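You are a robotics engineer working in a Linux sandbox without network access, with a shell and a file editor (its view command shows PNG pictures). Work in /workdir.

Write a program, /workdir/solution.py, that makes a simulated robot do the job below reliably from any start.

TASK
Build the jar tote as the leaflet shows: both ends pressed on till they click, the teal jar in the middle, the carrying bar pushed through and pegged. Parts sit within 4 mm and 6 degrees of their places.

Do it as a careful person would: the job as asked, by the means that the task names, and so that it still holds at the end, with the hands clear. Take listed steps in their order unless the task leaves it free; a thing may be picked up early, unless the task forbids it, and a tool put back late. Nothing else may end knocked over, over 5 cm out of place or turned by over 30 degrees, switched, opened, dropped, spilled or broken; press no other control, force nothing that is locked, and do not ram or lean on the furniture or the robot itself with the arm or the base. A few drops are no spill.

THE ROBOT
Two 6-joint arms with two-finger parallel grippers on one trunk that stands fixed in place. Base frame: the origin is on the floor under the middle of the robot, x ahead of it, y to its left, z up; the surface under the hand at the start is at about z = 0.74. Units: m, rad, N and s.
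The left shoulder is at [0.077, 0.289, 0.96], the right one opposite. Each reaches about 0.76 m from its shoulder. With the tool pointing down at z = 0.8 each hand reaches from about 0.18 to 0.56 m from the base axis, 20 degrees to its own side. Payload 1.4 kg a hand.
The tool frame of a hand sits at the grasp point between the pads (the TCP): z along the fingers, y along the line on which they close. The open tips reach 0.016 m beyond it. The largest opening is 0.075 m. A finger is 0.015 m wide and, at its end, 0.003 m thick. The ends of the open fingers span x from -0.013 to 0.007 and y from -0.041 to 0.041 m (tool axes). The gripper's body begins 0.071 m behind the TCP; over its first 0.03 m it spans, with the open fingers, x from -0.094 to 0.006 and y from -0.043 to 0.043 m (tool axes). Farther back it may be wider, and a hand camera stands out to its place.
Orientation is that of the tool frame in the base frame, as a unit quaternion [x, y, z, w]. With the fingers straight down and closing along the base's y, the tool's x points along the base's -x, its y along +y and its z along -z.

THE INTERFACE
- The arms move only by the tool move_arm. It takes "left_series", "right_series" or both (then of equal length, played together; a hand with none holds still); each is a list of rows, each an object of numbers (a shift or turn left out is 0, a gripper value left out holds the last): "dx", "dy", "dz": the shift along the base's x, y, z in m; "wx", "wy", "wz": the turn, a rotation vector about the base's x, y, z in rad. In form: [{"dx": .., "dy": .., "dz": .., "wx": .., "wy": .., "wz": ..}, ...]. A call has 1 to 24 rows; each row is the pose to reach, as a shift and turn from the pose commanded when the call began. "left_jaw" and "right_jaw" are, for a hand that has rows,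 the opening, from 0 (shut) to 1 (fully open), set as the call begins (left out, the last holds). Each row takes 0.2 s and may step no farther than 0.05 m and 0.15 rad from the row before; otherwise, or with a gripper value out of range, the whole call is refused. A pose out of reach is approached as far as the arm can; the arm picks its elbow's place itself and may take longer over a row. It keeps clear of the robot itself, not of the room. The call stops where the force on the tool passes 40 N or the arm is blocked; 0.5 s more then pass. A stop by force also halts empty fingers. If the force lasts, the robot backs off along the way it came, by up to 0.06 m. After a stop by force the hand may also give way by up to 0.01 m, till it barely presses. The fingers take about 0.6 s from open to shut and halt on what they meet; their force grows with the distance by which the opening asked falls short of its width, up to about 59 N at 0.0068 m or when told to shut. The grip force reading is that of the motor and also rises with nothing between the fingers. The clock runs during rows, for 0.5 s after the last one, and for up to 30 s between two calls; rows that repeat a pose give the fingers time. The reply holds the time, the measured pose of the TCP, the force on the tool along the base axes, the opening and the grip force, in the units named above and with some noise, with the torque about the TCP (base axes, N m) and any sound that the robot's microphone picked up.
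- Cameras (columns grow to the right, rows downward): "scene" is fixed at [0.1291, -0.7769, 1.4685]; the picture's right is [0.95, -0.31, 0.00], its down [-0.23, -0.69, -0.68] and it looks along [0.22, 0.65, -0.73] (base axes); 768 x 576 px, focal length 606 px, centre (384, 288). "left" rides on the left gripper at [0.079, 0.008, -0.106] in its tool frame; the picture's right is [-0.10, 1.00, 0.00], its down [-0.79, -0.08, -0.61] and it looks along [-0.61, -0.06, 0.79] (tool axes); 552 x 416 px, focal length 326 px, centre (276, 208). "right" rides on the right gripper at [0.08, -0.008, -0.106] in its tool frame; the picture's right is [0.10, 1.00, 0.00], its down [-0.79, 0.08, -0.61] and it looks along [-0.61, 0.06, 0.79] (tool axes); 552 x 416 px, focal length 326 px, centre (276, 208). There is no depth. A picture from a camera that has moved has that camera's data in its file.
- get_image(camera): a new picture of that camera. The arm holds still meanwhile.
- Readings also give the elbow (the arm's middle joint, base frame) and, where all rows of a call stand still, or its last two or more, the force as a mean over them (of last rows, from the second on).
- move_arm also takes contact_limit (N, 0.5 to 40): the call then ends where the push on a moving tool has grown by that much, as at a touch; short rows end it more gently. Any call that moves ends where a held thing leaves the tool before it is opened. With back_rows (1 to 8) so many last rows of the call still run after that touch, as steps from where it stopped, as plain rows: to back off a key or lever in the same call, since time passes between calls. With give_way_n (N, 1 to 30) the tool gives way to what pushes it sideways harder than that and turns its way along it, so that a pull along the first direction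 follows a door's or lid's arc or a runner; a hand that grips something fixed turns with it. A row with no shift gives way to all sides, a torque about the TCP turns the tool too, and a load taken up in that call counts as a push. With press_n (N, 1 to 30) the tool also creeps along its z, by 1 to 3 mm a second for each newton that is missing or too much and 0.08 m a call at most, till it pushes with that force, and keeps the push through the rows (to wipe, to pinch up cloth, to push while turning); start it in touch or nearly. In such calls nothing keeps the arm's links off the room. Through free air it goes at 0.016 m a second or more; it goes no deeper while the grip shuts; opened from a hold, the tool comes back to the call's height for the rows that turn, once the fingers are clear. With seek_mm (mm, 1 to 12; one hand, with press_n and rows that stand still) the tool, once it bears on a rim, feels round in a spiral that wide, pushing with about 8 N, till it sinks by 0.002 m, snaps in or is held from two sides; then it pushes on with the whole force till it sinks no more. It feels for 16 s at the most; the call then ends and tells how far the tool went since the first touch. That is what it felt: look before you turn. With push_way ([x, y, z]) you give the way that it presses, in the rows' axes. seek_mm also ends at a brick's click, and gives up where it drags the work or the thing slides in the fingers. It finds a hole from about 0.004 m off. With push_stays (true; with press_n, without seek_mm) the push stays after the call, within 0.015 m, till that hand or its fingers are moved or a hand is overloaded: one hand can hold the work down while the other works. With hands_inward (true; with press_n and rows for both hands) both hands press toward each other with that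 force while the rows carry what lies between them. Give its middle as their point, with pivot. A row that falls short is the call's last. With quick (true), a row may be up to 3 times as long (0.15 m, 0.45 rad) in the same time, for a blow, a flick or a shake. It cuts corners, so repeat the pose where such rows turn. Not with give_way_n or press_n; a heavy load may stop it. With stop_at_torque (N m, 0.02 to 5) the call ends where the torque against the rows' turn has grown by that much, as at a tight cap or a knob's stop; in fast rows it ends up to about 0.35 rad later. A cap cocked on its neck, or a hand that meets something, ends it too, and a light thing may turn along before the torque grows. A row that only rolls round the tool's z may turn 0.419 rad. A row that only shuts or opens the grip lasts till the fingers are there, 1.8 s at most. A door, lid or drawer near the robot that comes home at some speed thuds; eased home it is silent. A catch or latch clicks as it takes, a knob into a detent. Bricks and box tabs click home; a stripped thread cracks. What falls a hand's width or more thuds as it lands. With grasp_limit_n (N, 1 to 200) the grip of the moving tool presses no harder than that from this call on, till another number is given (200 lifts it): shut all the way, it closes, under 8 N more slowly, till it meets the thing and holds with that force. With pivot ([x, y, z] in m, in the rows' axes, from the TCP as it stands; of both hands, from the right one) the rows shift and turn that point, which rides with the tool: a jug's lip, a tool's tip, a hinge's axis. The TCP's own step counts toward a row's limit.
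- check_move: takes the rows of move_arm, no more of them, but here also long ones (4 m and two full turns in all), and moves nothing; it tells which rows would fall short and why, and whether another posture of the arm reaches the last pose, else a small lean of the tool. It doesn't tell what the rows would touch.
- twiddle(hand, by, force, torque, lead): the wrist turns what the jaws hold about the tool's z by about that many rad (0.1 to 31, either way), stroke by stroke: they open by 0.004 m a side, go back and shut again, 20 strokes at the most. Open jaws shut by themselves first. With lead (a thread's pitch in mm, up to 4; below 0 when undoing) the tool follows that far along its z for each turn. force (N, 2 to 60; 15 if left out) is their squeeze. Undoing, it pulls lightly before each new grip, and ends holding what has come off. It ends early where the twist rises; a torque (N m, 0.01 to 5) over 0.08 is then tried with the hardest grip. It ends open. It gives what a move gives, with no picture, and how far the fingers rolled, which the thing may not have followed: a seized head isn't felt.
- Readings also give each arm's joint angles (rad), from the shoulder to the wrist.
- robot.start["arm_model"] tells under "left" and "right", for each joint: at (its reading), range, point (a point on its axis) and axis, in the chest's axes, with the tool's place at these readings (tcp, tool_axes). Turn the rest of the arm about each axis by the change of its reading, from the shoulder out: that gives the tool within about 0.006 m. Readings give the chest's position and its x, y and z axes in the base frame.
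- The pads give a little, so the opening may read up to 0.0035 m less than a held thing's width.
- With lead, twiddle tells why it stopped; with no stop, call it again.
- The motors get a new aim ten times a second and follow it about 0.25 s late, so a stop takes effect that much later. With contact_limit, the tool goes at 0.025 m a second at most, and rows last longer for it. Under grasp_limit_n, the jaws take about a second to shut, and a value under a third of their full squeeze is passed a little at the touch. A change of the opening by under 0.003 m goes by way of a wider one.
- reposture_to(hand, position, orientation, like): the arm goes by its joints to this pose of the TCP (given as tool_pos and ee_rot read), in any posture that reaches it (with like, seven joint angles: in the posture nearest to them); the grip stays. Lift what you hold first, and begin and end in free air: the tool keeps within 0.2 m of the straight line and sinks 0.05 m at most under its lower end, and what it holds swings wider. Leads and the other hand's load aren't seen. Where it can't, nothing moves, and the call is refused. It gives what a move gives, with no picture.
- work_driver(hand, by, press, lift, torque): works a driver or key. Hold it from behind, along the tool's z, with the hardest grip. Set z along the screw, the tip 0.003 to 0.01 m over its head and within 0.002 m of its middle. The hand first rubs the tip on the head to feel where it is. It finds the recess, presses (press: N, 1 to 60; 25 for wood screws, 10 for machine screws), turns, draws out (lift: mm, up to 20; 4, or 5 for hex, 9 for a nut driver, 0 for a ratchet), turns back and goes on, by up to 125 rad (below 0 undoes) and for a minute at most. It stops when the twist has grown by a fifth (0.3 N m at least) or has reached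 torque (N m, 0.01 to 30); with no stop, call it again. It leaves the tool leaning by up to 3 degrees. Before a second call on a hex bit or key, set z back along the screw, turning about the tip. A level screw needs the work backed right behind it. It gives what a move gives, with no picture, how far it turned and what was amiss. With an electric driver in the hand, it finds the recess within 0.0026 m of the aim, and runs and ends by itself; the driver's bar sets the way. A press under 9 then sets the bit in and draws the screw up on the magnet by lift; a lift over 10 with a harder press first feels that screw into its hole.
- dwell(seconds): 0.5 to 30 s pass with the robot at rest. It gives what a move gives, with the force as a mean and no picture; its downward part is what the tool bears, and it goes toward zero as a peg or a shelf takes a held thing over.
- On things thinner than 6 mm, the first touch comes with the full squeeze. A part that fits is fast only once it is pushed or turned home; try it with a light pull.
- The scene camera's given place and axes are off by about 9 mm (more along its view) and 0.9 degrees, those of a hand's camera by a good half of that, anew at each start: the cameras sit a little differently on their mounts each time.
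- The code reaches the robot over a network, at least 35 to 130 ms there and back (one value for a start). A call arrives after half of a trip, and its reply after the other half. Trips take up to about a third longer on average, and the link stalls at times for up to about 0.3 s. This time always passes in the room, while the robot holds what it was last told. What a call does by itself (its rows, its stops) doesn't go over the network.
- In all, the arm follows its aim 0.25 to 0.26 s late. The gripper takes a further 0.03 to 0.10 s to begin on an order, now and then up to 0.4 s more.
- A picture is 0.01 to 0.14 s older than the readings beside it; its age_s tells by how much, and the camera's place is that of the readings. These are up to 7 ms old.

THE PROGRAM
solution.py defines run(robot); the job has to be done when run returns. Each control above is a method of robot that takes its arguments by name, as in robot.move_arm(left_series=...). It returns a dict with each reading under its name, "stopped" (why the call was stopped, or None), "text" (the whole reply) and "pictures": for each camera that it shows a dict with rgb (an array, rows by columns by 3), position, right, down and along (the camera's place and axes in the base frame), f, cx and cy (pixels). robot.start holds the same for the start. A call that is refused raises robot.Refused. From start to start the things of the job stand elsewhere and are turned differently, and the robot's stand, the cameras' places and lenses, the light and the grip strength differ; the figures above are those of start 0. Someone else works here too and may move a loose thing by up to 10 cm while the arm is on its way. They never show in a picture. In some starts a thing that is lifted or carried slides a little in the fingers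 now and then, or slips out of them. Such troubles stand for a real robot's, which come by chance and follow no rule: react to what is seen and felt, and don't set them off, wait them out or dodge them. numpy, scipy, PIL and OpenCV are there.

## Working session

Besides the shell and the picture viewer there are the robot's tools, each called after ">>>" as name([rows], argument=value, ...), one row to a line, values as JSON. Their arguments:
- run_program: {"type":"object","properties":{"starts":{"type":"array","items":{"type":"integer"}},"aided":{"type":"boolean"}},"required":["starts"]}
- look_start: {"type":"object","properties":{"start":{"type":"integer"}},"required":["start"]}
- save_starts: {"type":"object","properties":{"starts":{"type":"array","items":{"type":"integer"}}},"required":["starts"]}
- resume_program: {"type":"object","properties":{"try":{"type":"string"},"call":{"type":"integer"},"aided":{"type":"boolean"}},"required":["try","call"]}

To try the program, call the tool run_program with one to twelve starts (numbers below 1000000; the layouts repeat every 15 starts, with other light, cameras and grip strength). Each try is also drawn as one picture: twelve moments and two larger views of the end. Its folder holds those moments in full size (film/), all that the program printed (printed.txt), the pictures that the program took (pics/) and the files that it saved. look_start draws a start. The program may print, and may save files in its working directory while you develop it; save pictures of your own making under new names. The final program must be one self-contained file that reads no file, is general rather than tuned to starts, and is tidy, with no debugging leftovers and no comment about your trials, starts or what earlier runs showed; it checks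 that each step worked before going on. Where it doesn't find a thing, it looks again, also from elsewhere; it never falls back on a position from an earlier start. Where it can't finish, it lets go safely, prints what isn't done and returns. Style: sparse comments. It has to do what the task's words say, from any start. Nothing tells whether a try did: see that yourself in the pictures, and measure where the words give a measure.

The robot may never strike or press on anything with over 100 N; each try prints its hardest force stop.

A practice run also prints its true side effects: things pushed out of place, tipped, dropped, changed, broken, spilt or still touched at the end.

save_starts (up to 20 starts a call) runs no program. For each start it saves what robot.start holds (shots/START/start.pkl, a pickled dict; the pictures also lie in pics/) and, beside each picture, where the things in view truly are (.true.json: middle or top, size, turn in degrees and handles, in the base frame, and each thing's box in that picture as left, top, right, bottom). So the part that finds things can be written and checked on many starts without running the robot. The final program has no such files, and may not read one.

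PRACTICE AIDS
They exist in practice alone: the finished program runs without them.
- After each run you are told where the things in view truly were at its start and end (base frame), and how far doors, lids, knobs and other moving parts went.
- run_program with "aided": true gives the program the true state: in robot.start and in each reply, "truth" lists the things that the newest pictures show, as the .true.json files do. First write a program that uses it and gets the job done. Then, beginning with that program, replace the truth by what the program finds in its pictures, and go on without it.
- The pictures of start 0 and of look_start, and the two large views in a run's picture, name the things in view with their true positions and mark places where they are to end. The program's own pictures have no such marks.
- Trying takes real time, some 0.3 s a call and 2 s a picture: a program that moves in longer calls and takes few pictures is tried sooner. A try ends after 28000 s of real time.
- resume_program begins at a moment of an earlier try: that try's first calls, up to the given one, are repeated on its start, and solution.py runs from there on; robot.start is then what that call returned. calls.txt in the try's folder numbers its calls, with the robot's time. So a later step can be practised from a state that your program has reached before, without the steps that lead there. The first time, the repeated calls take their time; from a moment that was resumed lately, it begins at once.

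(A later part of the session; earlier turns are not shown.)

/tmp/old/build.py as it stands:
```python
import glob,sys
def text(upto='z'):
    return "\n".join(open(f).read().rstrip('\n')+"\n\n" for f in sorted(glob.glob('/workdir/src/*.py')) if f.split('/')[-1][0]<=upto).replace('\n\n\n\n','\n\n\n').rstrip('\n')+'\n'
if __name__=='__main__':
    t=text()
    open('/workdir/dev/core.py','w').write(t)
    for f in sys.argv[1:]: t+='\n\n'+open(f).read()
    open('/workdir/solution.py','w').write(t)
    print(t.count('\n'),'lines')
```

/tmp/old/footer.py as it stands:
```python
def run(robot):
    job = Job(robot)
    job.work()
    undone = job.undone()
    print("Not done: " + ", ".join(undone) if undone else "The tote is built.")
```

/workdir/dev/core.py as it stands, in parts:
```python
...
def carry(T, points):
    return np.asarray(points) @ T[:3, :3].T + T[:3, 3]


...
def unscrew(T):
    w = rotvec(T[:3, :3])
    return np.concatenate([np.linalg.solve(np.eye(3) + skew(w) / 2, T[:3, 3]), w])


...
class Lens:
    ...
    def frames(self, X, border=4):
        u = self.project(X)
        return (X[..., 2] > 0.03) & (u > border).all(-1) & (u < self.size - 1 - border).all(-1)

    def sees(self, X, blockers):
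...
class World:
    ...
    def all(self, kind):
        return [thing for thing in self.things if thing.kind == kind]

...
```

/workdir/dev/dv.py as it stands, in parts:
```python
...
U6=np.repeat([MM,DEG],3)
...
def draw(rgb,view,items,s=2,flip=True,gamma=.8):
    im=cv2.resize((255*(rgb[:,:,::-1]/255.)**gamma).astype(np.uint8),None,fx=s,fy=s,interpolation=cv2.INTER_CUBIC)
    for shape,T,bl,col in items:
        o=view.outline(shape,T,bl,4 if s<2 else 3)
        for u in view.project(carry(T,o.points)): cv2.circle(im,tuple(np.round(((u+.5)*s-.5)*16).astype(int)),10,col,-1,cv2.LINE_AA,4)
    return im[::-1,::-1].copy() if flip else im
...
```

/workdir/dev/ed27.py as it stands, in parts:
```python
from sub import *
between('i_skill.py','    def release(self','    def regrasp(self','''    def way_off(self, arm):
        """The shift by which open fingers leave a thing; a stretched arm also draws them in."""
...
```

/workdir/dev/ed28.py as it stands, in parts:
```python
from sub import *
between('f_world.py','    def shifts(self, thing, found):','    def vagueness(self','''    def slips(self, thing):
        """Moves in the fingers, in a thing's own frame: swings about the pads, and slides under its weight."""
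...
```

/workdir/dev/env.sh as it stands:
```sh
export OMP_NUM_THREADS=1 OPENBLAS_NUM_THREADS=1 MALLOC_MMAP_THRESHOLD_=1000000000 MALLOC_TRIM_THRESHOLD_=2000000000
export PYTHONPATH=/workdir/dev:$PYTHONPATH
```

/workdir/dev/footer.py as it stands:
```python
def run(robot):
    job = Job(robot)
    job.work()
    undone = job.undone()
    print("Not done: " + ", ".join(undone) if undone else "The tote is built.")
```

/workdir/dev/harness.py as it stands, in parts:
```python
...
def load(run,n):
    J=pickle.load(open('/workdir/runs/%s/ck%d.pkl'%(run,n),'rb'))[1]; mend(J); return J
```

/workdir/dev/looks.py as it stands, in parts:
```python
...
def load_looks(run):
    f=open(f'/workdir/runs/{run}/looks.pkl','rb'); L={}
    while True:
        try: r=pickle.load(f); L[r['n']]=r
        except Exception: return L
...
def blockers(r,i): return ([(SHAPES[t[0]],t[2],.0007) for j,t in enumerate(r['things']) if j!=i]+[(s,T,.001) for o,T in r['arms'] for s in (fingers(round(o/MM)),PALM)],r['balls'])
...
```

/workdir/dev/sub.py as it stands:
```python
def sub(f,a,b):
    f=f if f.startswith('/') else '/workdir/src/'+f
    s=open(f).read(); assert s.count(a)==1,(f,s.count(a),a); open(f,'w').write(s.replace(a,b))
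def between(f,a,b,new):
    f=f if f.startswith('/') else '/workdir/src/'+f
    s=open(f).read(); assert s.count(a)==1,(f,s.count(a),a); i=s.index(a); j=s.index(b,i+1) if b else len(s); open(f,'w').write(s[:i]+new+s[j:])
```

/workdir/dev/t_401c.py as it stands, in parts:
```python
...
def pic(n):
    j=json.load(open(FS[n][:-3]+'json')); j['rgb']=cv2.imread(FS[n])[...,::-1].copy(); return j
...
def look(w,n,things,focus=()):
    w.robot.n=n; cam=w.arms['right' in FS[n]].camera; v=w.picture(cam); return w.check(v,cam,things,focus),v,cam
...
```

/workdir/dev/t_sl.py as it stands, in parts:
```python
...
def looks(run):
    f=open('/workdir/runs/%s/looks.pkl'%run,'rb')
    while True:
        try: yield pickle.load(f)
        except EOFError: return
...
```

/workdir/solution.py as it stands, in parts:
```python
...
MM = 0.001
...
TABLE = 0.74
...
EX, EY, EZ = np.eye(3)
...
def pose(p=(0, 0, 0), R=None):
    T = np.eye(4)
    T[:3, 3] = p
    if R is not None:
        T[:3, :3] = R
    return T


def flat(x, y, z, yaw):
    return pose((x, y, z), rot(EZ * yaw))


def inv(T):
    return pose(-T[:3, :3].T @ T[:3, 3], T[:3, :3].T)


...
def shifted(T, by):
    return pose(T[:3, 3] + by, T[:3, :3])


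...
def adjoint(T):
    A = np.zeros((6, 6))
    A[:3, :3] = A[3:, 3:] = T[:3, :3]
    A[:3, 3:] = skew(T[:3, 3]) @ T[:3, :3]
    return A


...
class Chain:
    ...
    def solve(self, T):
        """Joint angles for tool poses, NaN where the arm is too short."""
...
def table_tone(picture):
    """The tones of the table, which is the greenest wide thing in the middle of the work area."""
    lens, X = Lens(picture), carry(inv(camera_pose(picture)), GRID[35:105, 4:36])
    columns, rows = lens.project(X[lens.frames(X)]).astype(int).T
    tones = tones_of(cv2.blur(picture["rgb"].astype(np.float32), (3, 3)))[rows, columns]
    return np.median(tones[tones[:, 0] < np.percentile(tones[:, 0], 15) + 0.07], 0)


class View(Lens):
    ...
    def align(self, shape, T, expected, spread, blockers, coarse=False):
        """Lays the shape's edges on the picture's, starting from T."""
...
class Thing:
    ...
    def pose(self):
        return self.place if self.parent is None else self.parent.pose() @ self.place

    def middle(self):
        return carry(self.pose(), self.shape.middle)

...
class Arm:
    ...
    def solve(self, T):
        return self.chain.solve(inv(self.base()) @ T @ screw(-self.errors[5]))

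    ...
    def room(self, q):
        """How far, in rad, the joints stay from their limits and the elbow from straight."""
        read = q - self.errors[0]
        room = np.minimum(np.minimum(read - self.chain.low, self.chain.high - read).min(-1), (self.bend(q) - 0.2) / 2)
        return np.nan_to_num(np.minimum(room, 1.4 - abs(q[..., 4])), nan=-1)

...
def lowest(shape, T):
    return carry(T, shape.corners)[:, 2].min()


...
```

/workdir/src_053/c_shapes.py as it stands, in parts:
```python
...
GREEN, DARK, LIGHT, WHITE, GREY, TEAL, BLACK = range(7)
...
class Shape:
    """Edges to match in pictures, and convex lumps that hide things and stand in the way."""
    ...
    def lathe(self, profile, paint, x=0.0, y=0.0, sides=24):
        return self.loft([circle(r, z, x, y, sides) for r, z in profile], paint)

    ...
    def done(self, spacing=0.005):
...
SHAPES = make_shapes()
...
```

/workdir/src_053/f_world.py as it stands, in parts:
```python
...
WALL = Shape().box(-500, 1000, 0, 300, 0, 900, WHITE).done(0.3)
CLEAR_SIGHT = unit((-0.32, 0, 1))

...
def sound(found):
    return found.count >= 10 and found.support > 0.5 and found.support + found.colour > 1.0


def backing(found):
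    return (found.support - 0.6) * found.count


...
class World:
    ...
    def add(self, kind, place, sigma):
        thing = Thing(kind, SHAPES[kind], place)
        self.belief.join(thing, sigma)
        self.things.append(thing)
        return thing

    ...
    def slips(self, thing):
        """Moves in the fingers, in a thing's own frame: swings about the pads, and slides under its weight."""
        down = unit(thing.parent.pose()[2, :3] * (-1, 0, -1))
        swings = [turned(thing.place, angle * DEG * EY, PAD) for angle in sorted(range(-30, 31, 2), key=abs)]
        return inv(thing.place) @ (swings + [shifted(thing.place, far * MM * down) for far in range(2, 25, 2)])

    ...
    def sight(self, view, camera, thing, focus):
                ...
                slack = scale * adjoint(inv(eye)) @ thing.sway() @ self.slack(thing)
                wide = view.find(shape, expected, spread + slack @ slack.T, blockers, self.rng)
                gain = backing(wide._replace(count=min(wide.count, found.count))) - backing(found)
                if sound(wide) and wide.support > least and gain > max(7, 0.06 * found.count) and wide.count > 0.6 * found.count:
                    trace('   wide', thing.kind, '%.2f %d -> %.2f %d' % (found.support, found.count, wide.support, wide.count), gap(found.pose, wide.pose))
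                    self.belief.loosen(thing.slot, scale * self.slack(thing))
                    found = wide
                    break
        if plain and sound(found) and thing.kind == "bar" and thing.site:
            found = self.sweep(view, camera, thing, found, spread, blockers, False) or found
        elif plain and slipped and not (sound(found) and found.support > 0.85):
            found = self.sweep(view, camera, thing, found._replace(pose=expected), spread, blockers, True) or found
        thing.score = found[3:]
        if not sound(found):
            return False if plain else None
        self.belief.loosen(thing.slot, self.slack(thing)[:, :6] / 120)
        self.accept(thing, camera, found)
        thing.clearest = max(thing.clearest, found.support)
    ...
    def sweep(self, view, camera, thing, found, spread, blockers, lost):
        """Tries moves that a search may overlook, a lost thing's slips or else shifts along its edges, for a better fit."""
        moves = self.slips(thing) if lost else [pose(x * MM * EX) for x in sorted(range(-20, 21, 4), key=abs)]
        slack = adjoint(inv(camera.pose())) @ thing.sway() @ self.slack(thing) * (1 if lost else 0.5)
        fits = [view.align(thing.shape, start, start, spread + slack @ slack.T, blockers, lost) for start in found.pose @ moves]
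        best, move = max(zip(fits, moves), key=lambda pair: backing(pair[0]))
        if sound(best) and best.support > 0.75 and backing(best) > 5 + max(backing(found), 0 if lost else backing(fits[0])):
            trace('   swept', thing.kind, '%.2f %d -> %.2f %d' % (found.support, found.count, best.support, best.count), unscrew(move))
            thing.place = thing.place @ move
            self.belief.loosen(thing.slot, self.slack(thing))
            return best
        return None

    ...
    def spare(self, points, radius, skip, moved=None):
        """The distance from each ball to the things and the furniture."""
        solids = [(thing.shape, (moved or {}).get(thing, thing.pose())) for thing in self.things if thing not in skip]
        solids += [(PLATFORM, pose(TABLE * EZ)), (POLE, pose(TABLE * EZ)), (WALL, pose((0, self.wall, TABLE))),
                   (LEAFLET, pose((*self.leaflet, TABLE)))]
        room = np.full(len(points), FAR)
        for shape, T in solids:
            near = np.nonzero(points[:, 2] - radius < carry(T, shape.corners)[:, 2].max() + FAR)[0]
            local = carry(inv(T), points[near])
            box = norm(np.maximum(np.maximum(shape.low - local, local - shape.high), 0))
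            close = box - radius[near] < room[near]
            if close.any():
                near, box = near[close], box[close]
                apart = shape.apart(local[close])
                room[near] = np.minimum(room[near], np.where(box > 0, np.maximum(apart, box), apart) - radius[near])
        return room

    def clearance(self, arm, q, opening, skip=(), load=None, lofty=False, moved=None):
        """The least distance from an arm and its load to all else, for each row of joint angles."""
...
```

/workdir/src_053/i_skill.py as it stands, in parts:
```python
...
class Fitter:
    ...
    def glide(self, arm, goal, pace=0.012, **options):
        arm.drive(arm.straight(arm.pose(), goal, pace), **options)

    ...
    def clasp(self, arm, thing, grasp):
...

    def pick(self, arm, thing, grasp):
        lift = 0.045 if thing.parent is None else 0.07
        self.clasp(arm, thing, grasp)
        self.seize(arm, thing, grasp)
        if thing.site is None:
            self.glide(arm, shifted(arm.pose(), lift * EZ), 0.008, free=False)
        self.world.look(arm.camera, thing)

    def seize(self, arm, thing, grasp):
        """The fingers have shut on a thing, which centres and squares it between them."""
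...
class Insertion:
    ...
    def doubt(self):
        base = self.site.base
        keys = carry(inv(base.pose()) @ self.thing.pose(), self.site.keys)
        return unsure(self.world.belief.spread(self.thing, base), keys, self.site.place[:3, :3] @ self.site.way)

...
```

View /workdir/dev/m1.png

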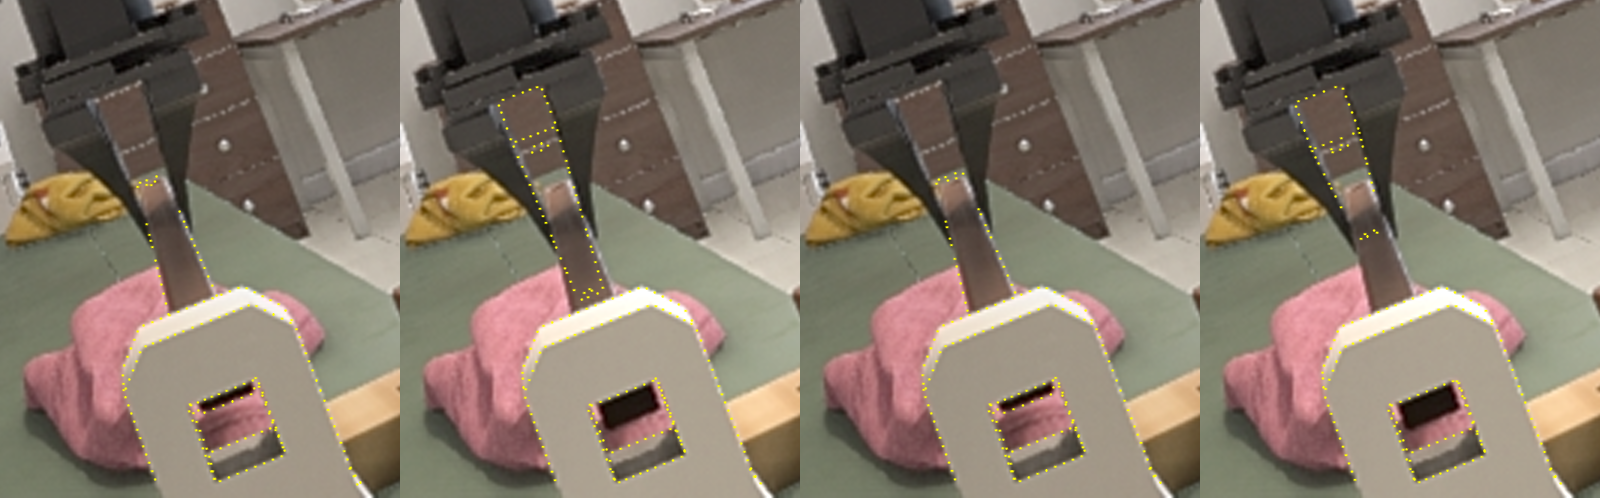

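```bash
cd /workdir/dev; . ./env.sh; cat > ed29.py <<'EOF'
from sub import *
sub('f_world.py','''        if plain and sound(found) and thing.kind == "bar" and thing.site:
''','''        if plain and sound(found) and thing.kind == "bar" and (thing.site or (thing.parent is None and thing in focus)):
''')
sub('f_world.py','''        moves = self.slips(thing) if lost else [pose(x * MM * EX) for x in sorted(range(-20, 21, 4), key=abs)]
''','''        reach, gain = 20 if thing.site else 48, 15 if lost and thing.parent is not camera.parent else 5
        moves = self.slips(thing) if lost else [pose(x * MM * EX) for x in sorted(range(-reach, reach + 1, 4), key=abs)]
''')
sub('f_world.py','backing(best) > 5 + max(','backing(best) > gain + max(')
sub('f_world.py','''        """The distance from each ball to the things and the furniture."""
        solids = [(thing.shape, (moved or {}).get(thing, thing.pose())) for thing in self.things if thing not in skip]
''','''        """The distance from each ball to the things and the furniture."""
        solids = [(PEG_BERTH if thing.kind == "peg" and thing.parent is None else thing.shape,
                   (moved or {}).get(thing, thing.pose())) for thing in self.things if thing not in skip]
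''')
sub('f_world.py','''CLEAR_SIGHT = ''','''# A loose peg tips or rolls at the lightest touch, so it counts as larger than it is.
PEG_BERTH = Shape().lathe([(8, 0), (11, 20), (11, 57)], DARK, sides=12).done()
CLEAR_SIGHT = ''')
sub('i_skill.py','''    def pick(self, arm, thing, grasp):
        lift = 0.045 if thing.parent is None else 0.07
        self.clasp(arm, thing, grasp)
        self.seize(arm, thing, grasp)
        if thing.site is None:
            self.glide(arm, shifted(arm.pose(), lift * EZ), 0.008, free=False)
        self.world.look(arm.camera, thing)
''','''    def lift(self, arm, least):
        """Takes a thing straight up, and on till it is clear of its neighbours if the arm reaches so far."""
        goals = np.array([shifted(arm.pose(), up * EZ) for up in least + np.linspace(0, 0.04, 5)])
        q = arm.solve(goals)
        spare = np.minimum(self.world.clearance(arm, np.nan_to_num(q), arm.opening, load=arm.held), 0.016)
        reached = np.logical_and.accumulate(arm.room(q) > 0.03)
        self.glide(arm, goals[np.where(reached, spare - 0.5 * MM * np.arange(len(q)), -1).argmax()], 0.008, free=False)

    def pick(self, arm, thing, grasp):
        least = 0.045 if thing.parent is None else 0.07
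        self.clasp(arm, thing, grasp)
        self.seize(arm, thing, grasp)
        if thing.site is None:
            self.lift(arm, least)
        self.world.look(arm.camera, thing)
''')
EOF
grep -n '"peg"' ../src/c_shapes.py; python ed29.py; python build.py; cp ../final_053.py ../solution.py; python t_401c.py | grep "343\|swept\|wide"
cat > t_len.py <<'EOF'
"lengthwise sweep of a lying bar on logged looks, with false starts"
from harness import *
import glob,sys
from looks import load_looks,pic,blockers
from multiprocessing import Pool
def one(run):
    out=[]
    try: L=load_looks(run)
    except Exception: return out
    tabs={}
    for n,r in L.items():
        for i,t in enumerate(r['things']):
            if t[0]=='bar' and t[4] and t[3]=='+' and (r['eye']@t[2])[2,3]<.755 and r['cam']!='scene':
                if r['cam'] not in tabs:
                    import json; j=json.load(open(f'/workdir/runs/{run}/pics/000_{r["cam"]}.json')); j['rgb']=cv2.imread(f'/workdir/runs/{run}/pics/000_{r["cam"]}.png')[...,::-1].copy(); tabs[r['cam']]=table_tone(j)
                v=View(pic(r),tabs[r['cam']]); bl=blockers(r,i); sh=SHAPES['bar']; A=adjoint(t[2]); spread=(A*doubt(1,.4)**2)@A.T
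                sl=np.c_[A*doubt((4,4,0),(0,0,3)),A[:,0]*.0125]; res=[]
                for e in (0,-30,30,-12,12):
                    T=t[2]@pose(e*MM*EX); found=v.align(sh,T,T,spread,bl)
                    xs=sorted(range(-48,49,4),key=abs); fits=[v.align(sh,s,s,spread+sl@sl.T,bl) for s in [found.pose@pose(x*MM*EX) for x in xs]]
                    b=max(fits,key=backing); ok=sound(b) and b.support>.75 and backing(b)>5+max(backing(found),backing(fits[0]))
                    res.append((inv(t[2])@(b if ok else found).pose)[0,3]/MM)
                out.append((run,n,res))
    return out
runs=[f.split('/')[-2] for p in ('038','043','044','050') for f in sorted(glob.glob(f'/workdir/runs/{p}_*/looks.pkl'))]
with Pool(4) as P_: R=sum(P_.map(one,runs),[])
X=np.array([r[2] for r in R]); print(len(X),'share within 4 mm',(abs(X)<4).mean(0))
for r in R:
    if abs(r[2][0])>2: print(r[0],r[1],np.round(r[2]))
EOF
nproc; timeout 560 python t_len.py
```

```text
144:SEATS = {"end": np.array([(-35, 0, 7.5), (35, 0, 7.5)]) * MM, "peg": np.array([(0, -27, 6), (0, 27, 6)]) * MM}
207:              "peg": peg_shape(), "stand": stand_shape(), "block": block_shape(),
210:    return {kind: shape.done(0.002 if kind == "peg" else 0.005) for kind, shape in shapes.items()}
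2780 lines
0 343 ['end', 'block'] [ 0.63  0.37 34.  ] [-61.79   0.02   0.45] sd 0.6
1 343 ['end', 'block'] [ 0.6   0.32 35.  ] [-61.66   0.04   0.16] sd 0.6
2 343 ['end', 'block'] [ 0.6   0.35 35.  ] [-61.73   0.03   0.32] sd 0.6
3 343 ['end', 'block'] [ 0.6   0.37 34.  ] [-61.77   0.03   0.42] sd 0.6
4 343 ['end', 'block'] [ 0.61  0.37 34.  ] [-61.78   0.02   0.45] sd 0.6
5 343 ['end', 'block'] [ 0.58  0.35 36.  ] [-61.73   0.03   0.32] sd 0.6
1multiprocessing.pool.RemoteTraceback: 
"""
Traceback (most recent call last):
  File "/workdir/dev/t_len.py", line 15, in one
    import json; j=json.load(open(f'/workdir/runs/{run}/pics/000_{r["cam"]}.json')); j['rgb']=cv2.imread(f'/workdir/runs/{run}/pics/000_{r["cam"]}.png')[...,::-1].copy(); tabs[r['cam']]=table_tone(j)
                             ~~~~^^^^^^^^^^^^^^^^^^^^^^^^^^^^^^^^^^^^^^^^^^^^^^^^^
FileNotFoundError: [Errno 2] No such file or directory: '/workdir/runs/038_start250/pics/000_right.json'
"""

The above exception was the direct cause of the following exception:

Traceback (most recent call last):
  File "/workdir/dev/t_len.py", line 26, in <module>
    with Pool(4) as P_: R=sum(P_.map(one,runs),[])
                              ~~~~~~^^^^^^^^^^
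FileNotFoundError: [Errno 2] No such file or directory: '/workdir/runs/038_start250/pics/000_right.json'
```

```bash
cd /workdir/dev; . ./env.sh; grep -n "def peg_shape" -A4 ../src/c_shapes.py; python - <<'EOF'
s=open('t_len.py').read()
i=s.index("                if r['cam'] not in tabs:"); j=s.index("                v=View(")
s=s[:i]+"""                if not tabs:
                    w=load(run,min(int(f.split('ck')[-1][:-4]) for f in glob.glob(f'/workdir/runs/{run}/ck*.pkl'))).world; tabs={a.hand:a.camera.table for a in w.arms}
"""+s[j:]
s=s.replace("with Pool(4) as P_: R=sum(P_.map(one,runs),[])","R=sum(map(one,runs),[])")
open('t_len.py','w').write(s)
EOF
timeout 560 python t_len.py; df -h /workdir | tail -1
```

```text
182:def peg_shape():
183-    shank = [(2.13, 0), (2.88, 0.9), (2.88, 21.7)]
184-    head = [(6.9, 21.7), (6.9, 29.6), (5.27, 33.9), (6.9, 39.2), (6.9, 50.55), (5.5, 52.2)]
185-    return Shape().lathe(shank, DARK, sides=16).lathe(head, DARK, sides=16)
186-
/dev/vda        252G  6.6G   75G   9% /
```

```bash
cd /workdir/dev; . ./env.sh; python - <<'EOF'
s=open('t_len.py').read()
s=s.replace("for e in (0,-30,30,-12,12):","for e in (0,-30,30):")
s=s.replace("sh=SHAPES['bar'];","sh=SHAPES['bar']; X=carry(t[2],np.array([(x,y,z) for x in np.linspace(-.2,.2,60) for y in (-.01,.01) for z in (-.008,.008)])); X=X[v.frames(X)]; bl=([b for b in bl[0] if not v.sees(X,([b],bl[1][:0])).all()],bl[1]);")
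s=s.replace("out.append((run,n,res))","out.append((run,n,res)); print(run,n,np.round(res),'%.0f'%time.process_time(),file=sys.stderr,flush=True)")
open('t_len.py','w').write(s)
EOF
timeout 500 python t_len.py 2> o_len.txt; wc -l o_len.txt; tail -30 o_len.txt
```

```text
580 share within 4 mm [0.99 0.84 0.85]
050_start284 308 [-18. -18. -17.]
050_start284 310 [-51. -50.  30.]
050_start291 327 [10.  8.  9.]
050_start292 349 [ 39. -16.  39.]
050_start292 373 [49. 15. 30.]
050_start292 376 [-20. -30.  30.]
050_start292 378 [ -4. -30.   5.]
050_start292 408 [32.  5. 30.]
580 o_len.txt
050_start292 406 [ 0. -0.  0.] 297
050_start292 408 [32.  5. 30.] 297
050_start293 5 [ 0. -0.  0.] 298
050_start293 7 [-0. -1.  0.] 298
050_start293 10 [-0. -1.  0.] 299
050_start293 12 [-0. -1. 29.] 299
050_start293 14 [ 0.  0. -0.] 300
050_start293 17 [-0. -0. -0.] 300
050_start293 19 [-0. -0. -0.] 301
050_start293 292 [-0. -1. -1.] 302
050_start293 294 [-0. -0. 30.] 302
050_start300 10 [0. 0. 0.] 303
050_start300 12 [-0. -0.  1.] 303
050_start300 14 [-0. -0. -0.] 304
050_start300 17 [0. 0. 0.] 304
050_start300 19 [ 0. -0.  0.] 304
050_start300 71 [0. 0. 1.] 305
050_start300 73 [0. 1. 0.] 305
050_start300 75 [0. 0. 0.] 306
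050_start301 5 [0. 3. 0.] 306
050_start301 7 [-0. -1.  0.] 306
050_start301 10 [-0. -1. -0.] 307
050_start301 12 [0. 4. 2.] 307
050_start301 14 [0. 3. 1.] 308
050_start301 17 [-0. -1.  0.] 308
050_start301 19 [-1. -1. -0.] 309
050_start301 79 [-0. -1. -0.] 309
050_start301 81 [-0. -0. -0.] 310
050_start301 89 [ 1. -1.  1.] 310
050_start301 93 [-0.  3. 29.] 311
```

```bash
cd /workdir/dev; . ./env.sh; python looks.py 050_start284 410 308 310; cp m1.png a.png; python looks.py 050_start291 410 327 329;  cp m1.png b.png; python looks.py 050_start292 410 349 373 376 408; python -c "
import cv2,numpy as np
cv2.imwrite('m1.png',np.vstack([np.hstack([cv2.imread('a.png'),cv2.imread('b.png')]),cv2.imread('m1.png')]))"; rm a.png b.png
```

```text
Traceback (most recent call last):
  File "/workdir/dev/looks.py", line 18, in <module>
    plain='p' in a; before='b' in a; a=a.replace('p','').replace('b',''); n=int(a.split(':')[0]); r=L[n]
                                                                                                    ~^^^
KeyError: 329
```

View /workdir/dev/m1.png

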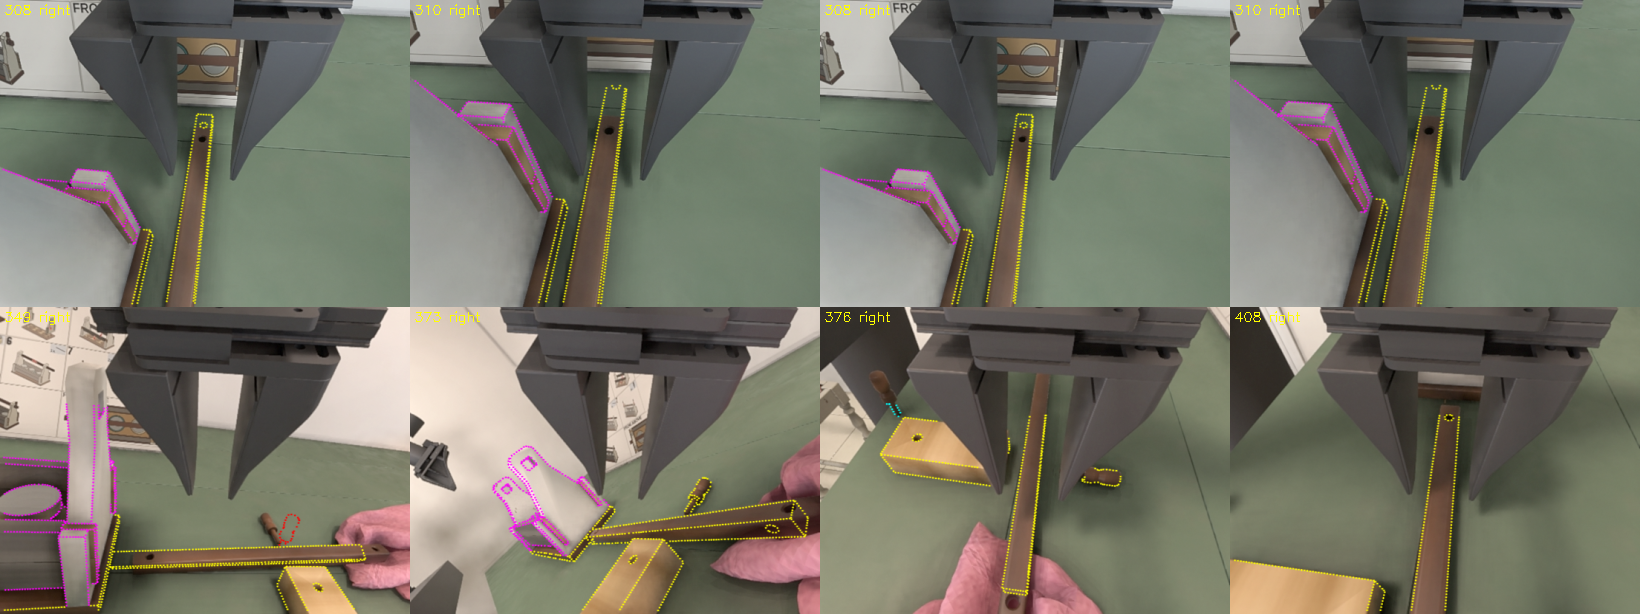

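```bash
cd /workdir/dev; . ./env.sh; cat > t_len2.py <<'EOF'
from harness import *
import glob
from looks import load_looks,pic,blockers
from dv import draw
ims=[]
for run,n in (('050_start292',408),('050_start291',327)):
    r=load_looks(run)[n]; w=load(run,min(int(f.split('ck')[-1][:-4]) for f in glob.glob(f'/workdir/runs/{run}/ck*.pkl'))).world
    i,t=[(i,t) for i,t in enumerate(r['things']) if t[0]=='bar'][0]
    v=View(pic(r),w.arms[r['cam']=='right'].camera.table); bl=blockers(r,i); sh=SHAPES['bar']; A=adjoint(t[2]); spread=(A*doubt(1,.4)**2)@A.T
    sl=np.c_[A*doubt((4,4,0),(0,0,3)),A[:,0]*.0125]
    found=v.align(sh,t[2],t[2],spread,bl); print(found[3:],backing(found)); F=[]
    for x in range(-48,49,8):
        s=found.pose@pose(x*MM*EX); f=v.align(sh,s,s,spread+sl@sl.T,bl); F.append(f); print(x,np.round(f[3:],2),'%.1f'%backing(f),(unscrew(inv(t[2])@f.pose)/U6).round(1))
    ims+=[draw(pic(r)['rgb'],v,[(sh,f.pose,bl,(0,255,255))],2,True)[:,350:760] for f in (found,max(F,key=backing))]
cv2.imwrite('m1.png',np.hstack(ims))
EOF
python t_len2.py
```

```text
(np.float64(0.8633674285944819), np.float64(0.9417826446682908), np.int64(184)) 48.45960686138467
-48 [  0.82   0.94 164.  ] 35.4 [-47.7   0.1   0.6   0.    0.   -0.1]
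-40 [  0.81   0.94 169.  ] 35.5 [-43.    0.2   0.6   0.    0.   -0.2]
-32 [  0.83   0.93 177.  ] 40.4 [-32.6   0.1   0.6   0.    0.   -0.1]
-24 [  0.83   0.93 185.  ] 43.1 [-23.1   0.3   0.6   0.    0.1  -0.4]
-16 [  0.85   0.93 188.  ] 46.6 [-18.5  -0.    0.5   0.    0.1  -0. ]
-8 [  0.88   0.93 184.  ] 50.8 [-7.1 -0.   0.7  0.  -0.   0. ]
0 [  0.86   0.94 184.  ] 48.4 [ 0.1 -0.1  0.2  0.   0.1  0.1]
8 [  0.9    0.94 178.  ] 52.8 [ 8.4  0.   0.6  0.   0.  -0.1]
16 [  0.9    0.93 178.  ] 53.6 [16.4  0.   0.6  0.   0.  -0. ]
24 [  0.9    0.92 178.  ] 53.2 [24.4  0.   0.6  0.   0.  -0.1]
32 [  0.9    0.93 180.  ] 54.0 [32.4  0.   0.6  0.   0.  -0.1]
40 [  0.9    0.94 180.  ] 53.5 [40.4  0.   0.6  0.   0.  -0.1]
48 [  0.9    0.93 177.  ] 53.2 [48.4  0.   0.6  0.   0.  -0.1]
(np.float64(0.8151679002036661), np.float64(0.806598448618714), np.int64(280)) 60.247012057026524
-48 [  0.82   0.78 238.  ] 51.9 [-48.4   0.2   0.    0.1   0.3  -0.4]
-40 [  0.82   0.77 248.  ] 53.5 [-40.    0.4   0.2   0.1   0.3  -0.4]
-32 [  0.83   0.8  257.  ] 60.2 [-31.9   0.3   0.2   0.2   0.2  -0.4]
-24 [  0.84   0.77 273.  ] 65.2 [-22.3   1.    0.7   0.2   0.4  -0.7]
-16 [  0.8   0.8 288. ] 58.7 [-15.    0.6   0.6   0.1   0.3  -0.4]
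-8 [  0.86   0.8  290.  ] 76.1 [-7.7 -0.   0.   0.1  0.1 -0.2]
0 [  0.83   0.8  280.  ] 64.9 [ 1.6  0.4  0.6  0.2  0.6 -0.6]
8 [  0.89   0.81 271.  ] 78.2 [ 9.6 -0.2 -0.   0.2  0.1 -0.2]
16 [  0.89   0.81 266.  ] 76.7 [18.5  0.1  0.1  0.1  0.  -0.2]
24 [  0.84   0.82 261.  ] 63.3 [24.4 -0.2  0.1  0.2  0.4 -0.4]
32 [  0.87   0.82 255.  ] 69.9 [31.7 -0.1 -0.   0.2  0.3 -0.4]
40 [  0.84   0.83 250.  ] 61.2 [37.8 -0.2  0.   0.2  0.2 -0.3]
48 [  0.89   0.82 242.  ] 69.8 [49.9 -0.1 -0.   0.1  0.2 -0.4]
```

View /workdir/dev/m1.png

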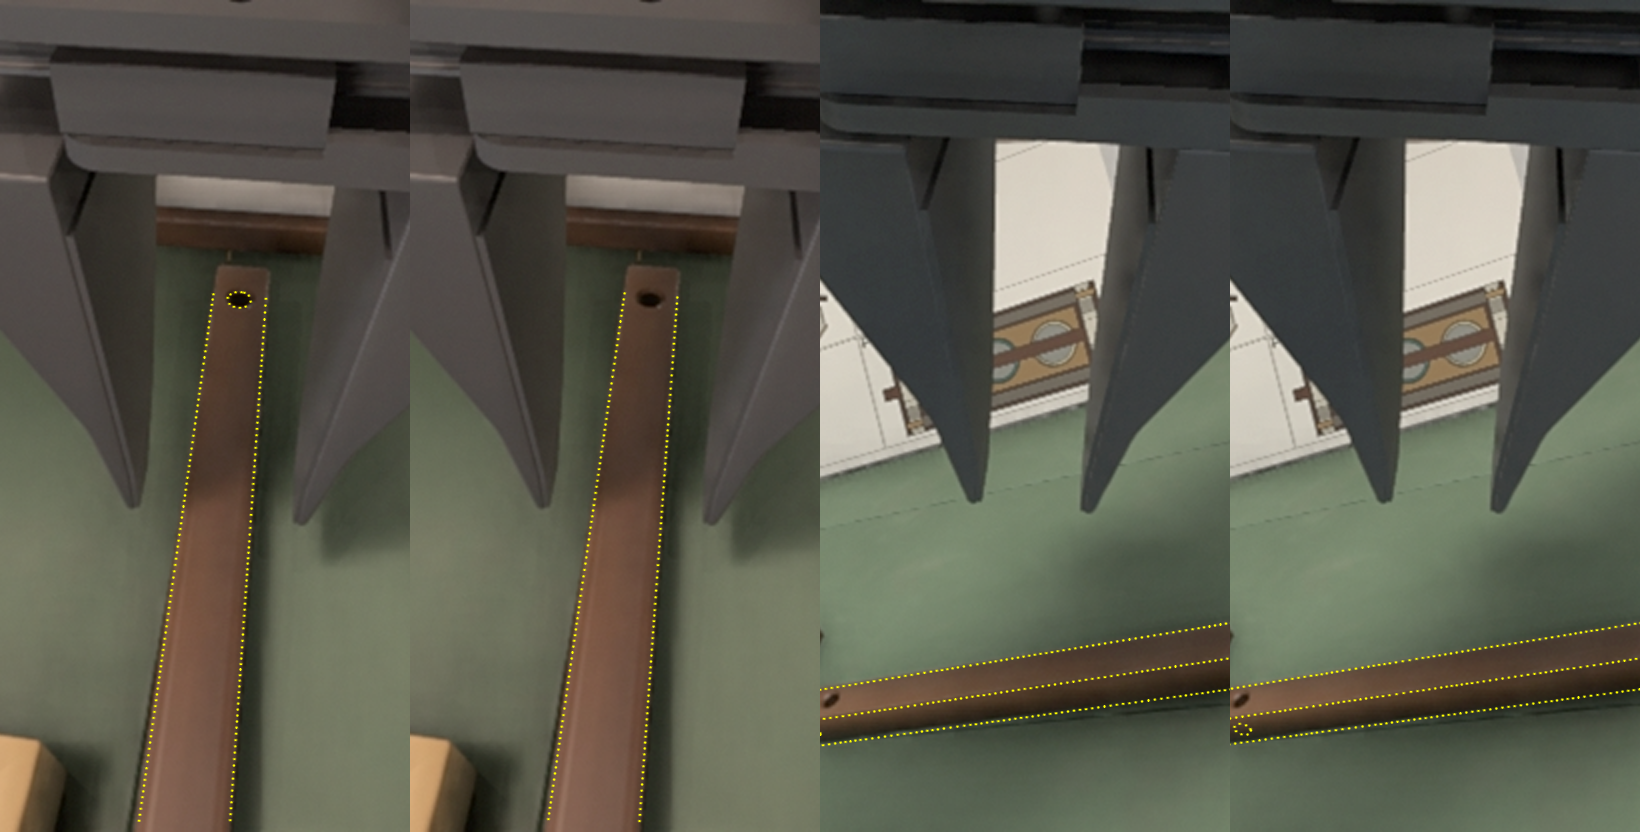

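```bash
cd /workdir/dev; . ./env.sh; cat > ed30.py <<'EOF'
from sub import *
between('f_world.py','        reach, gain = 20 if thing.site else 48','        slack = adjoint(inv(camera.pose()))','''        if lost:
            moves, gain = self.slips(thing), 5 if thing.parent is camera.parent else 15
        else:
            reach, gain = (20, 5) if thing.site else (48, 7)
            moves = [pose(x * MM * EX) for x in sorted(range(-reach, reach + 1, 4), key=abs)]
''')
EOF
python ed30.py; python build.py; cp ../final_053.py ../solution.py
cat > t_lift.py <<'EOF'
from harness import *
import glob,collections
core.trace=lambda *a:None
C=collections.Counter()
for d in sorted(glob.glob('/workdir/runs/04[34]_*')):
    run=d.split('/')[-1]
    for f in glob.glob(d+'/ck*.pkl'):
        try: J=load(run,int(f.split('ck')[-1][:-4]))
        except Exception as e: print(f,e); continue
        for arm in J.world.arms:
            if arm.held and arm.held.site is None and lowest(arm.held.shape,arm.held.pose())<TABLE+.085:
                J.fitter.glide=lambda a,g,*x,**k: C.update([(a.held.kind,round((g[2,3]-a.pose()[2,3])/MM))])
                J.fitter.lift(arm,0)
                if 'jar' in arm.held.kind:
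                    m=arm.held.middle(); J.world.add('peg',flat(m[0]-.03,m[1]-.016,TABLE,0),doubt(1,1))
                    J.fitter.glide=lambda a,g,*x,**k: C.update([('jar by peg',round((g[2,3]-a.pose()[2,3])/MM))]); J.fitter.lift(arm,0)
print(sorted(C.items()))
EOF
timeout 500 python t_lift.py
```

```text
2783 lines
[(('bar', 0), 28), (('bar', 30), 1), (('bar', 40), 1), (('end', 0), 2), (('end', 10), 42), (('end', 20), 6), (('jar', 0), 50), (('jar by peg', 30), 56), (('jar by peg', 40), 19), (('peg', 0), 42), (('peg', 10), 3), (('peg', 40), 1), (('slat', 0), 97), (('teal jar', 0), 25)]
```

```bash
cd /workdir/dev; . ./env.sh; echo '{}' > plan.json; python build.py
```

```text
2783 lines
```

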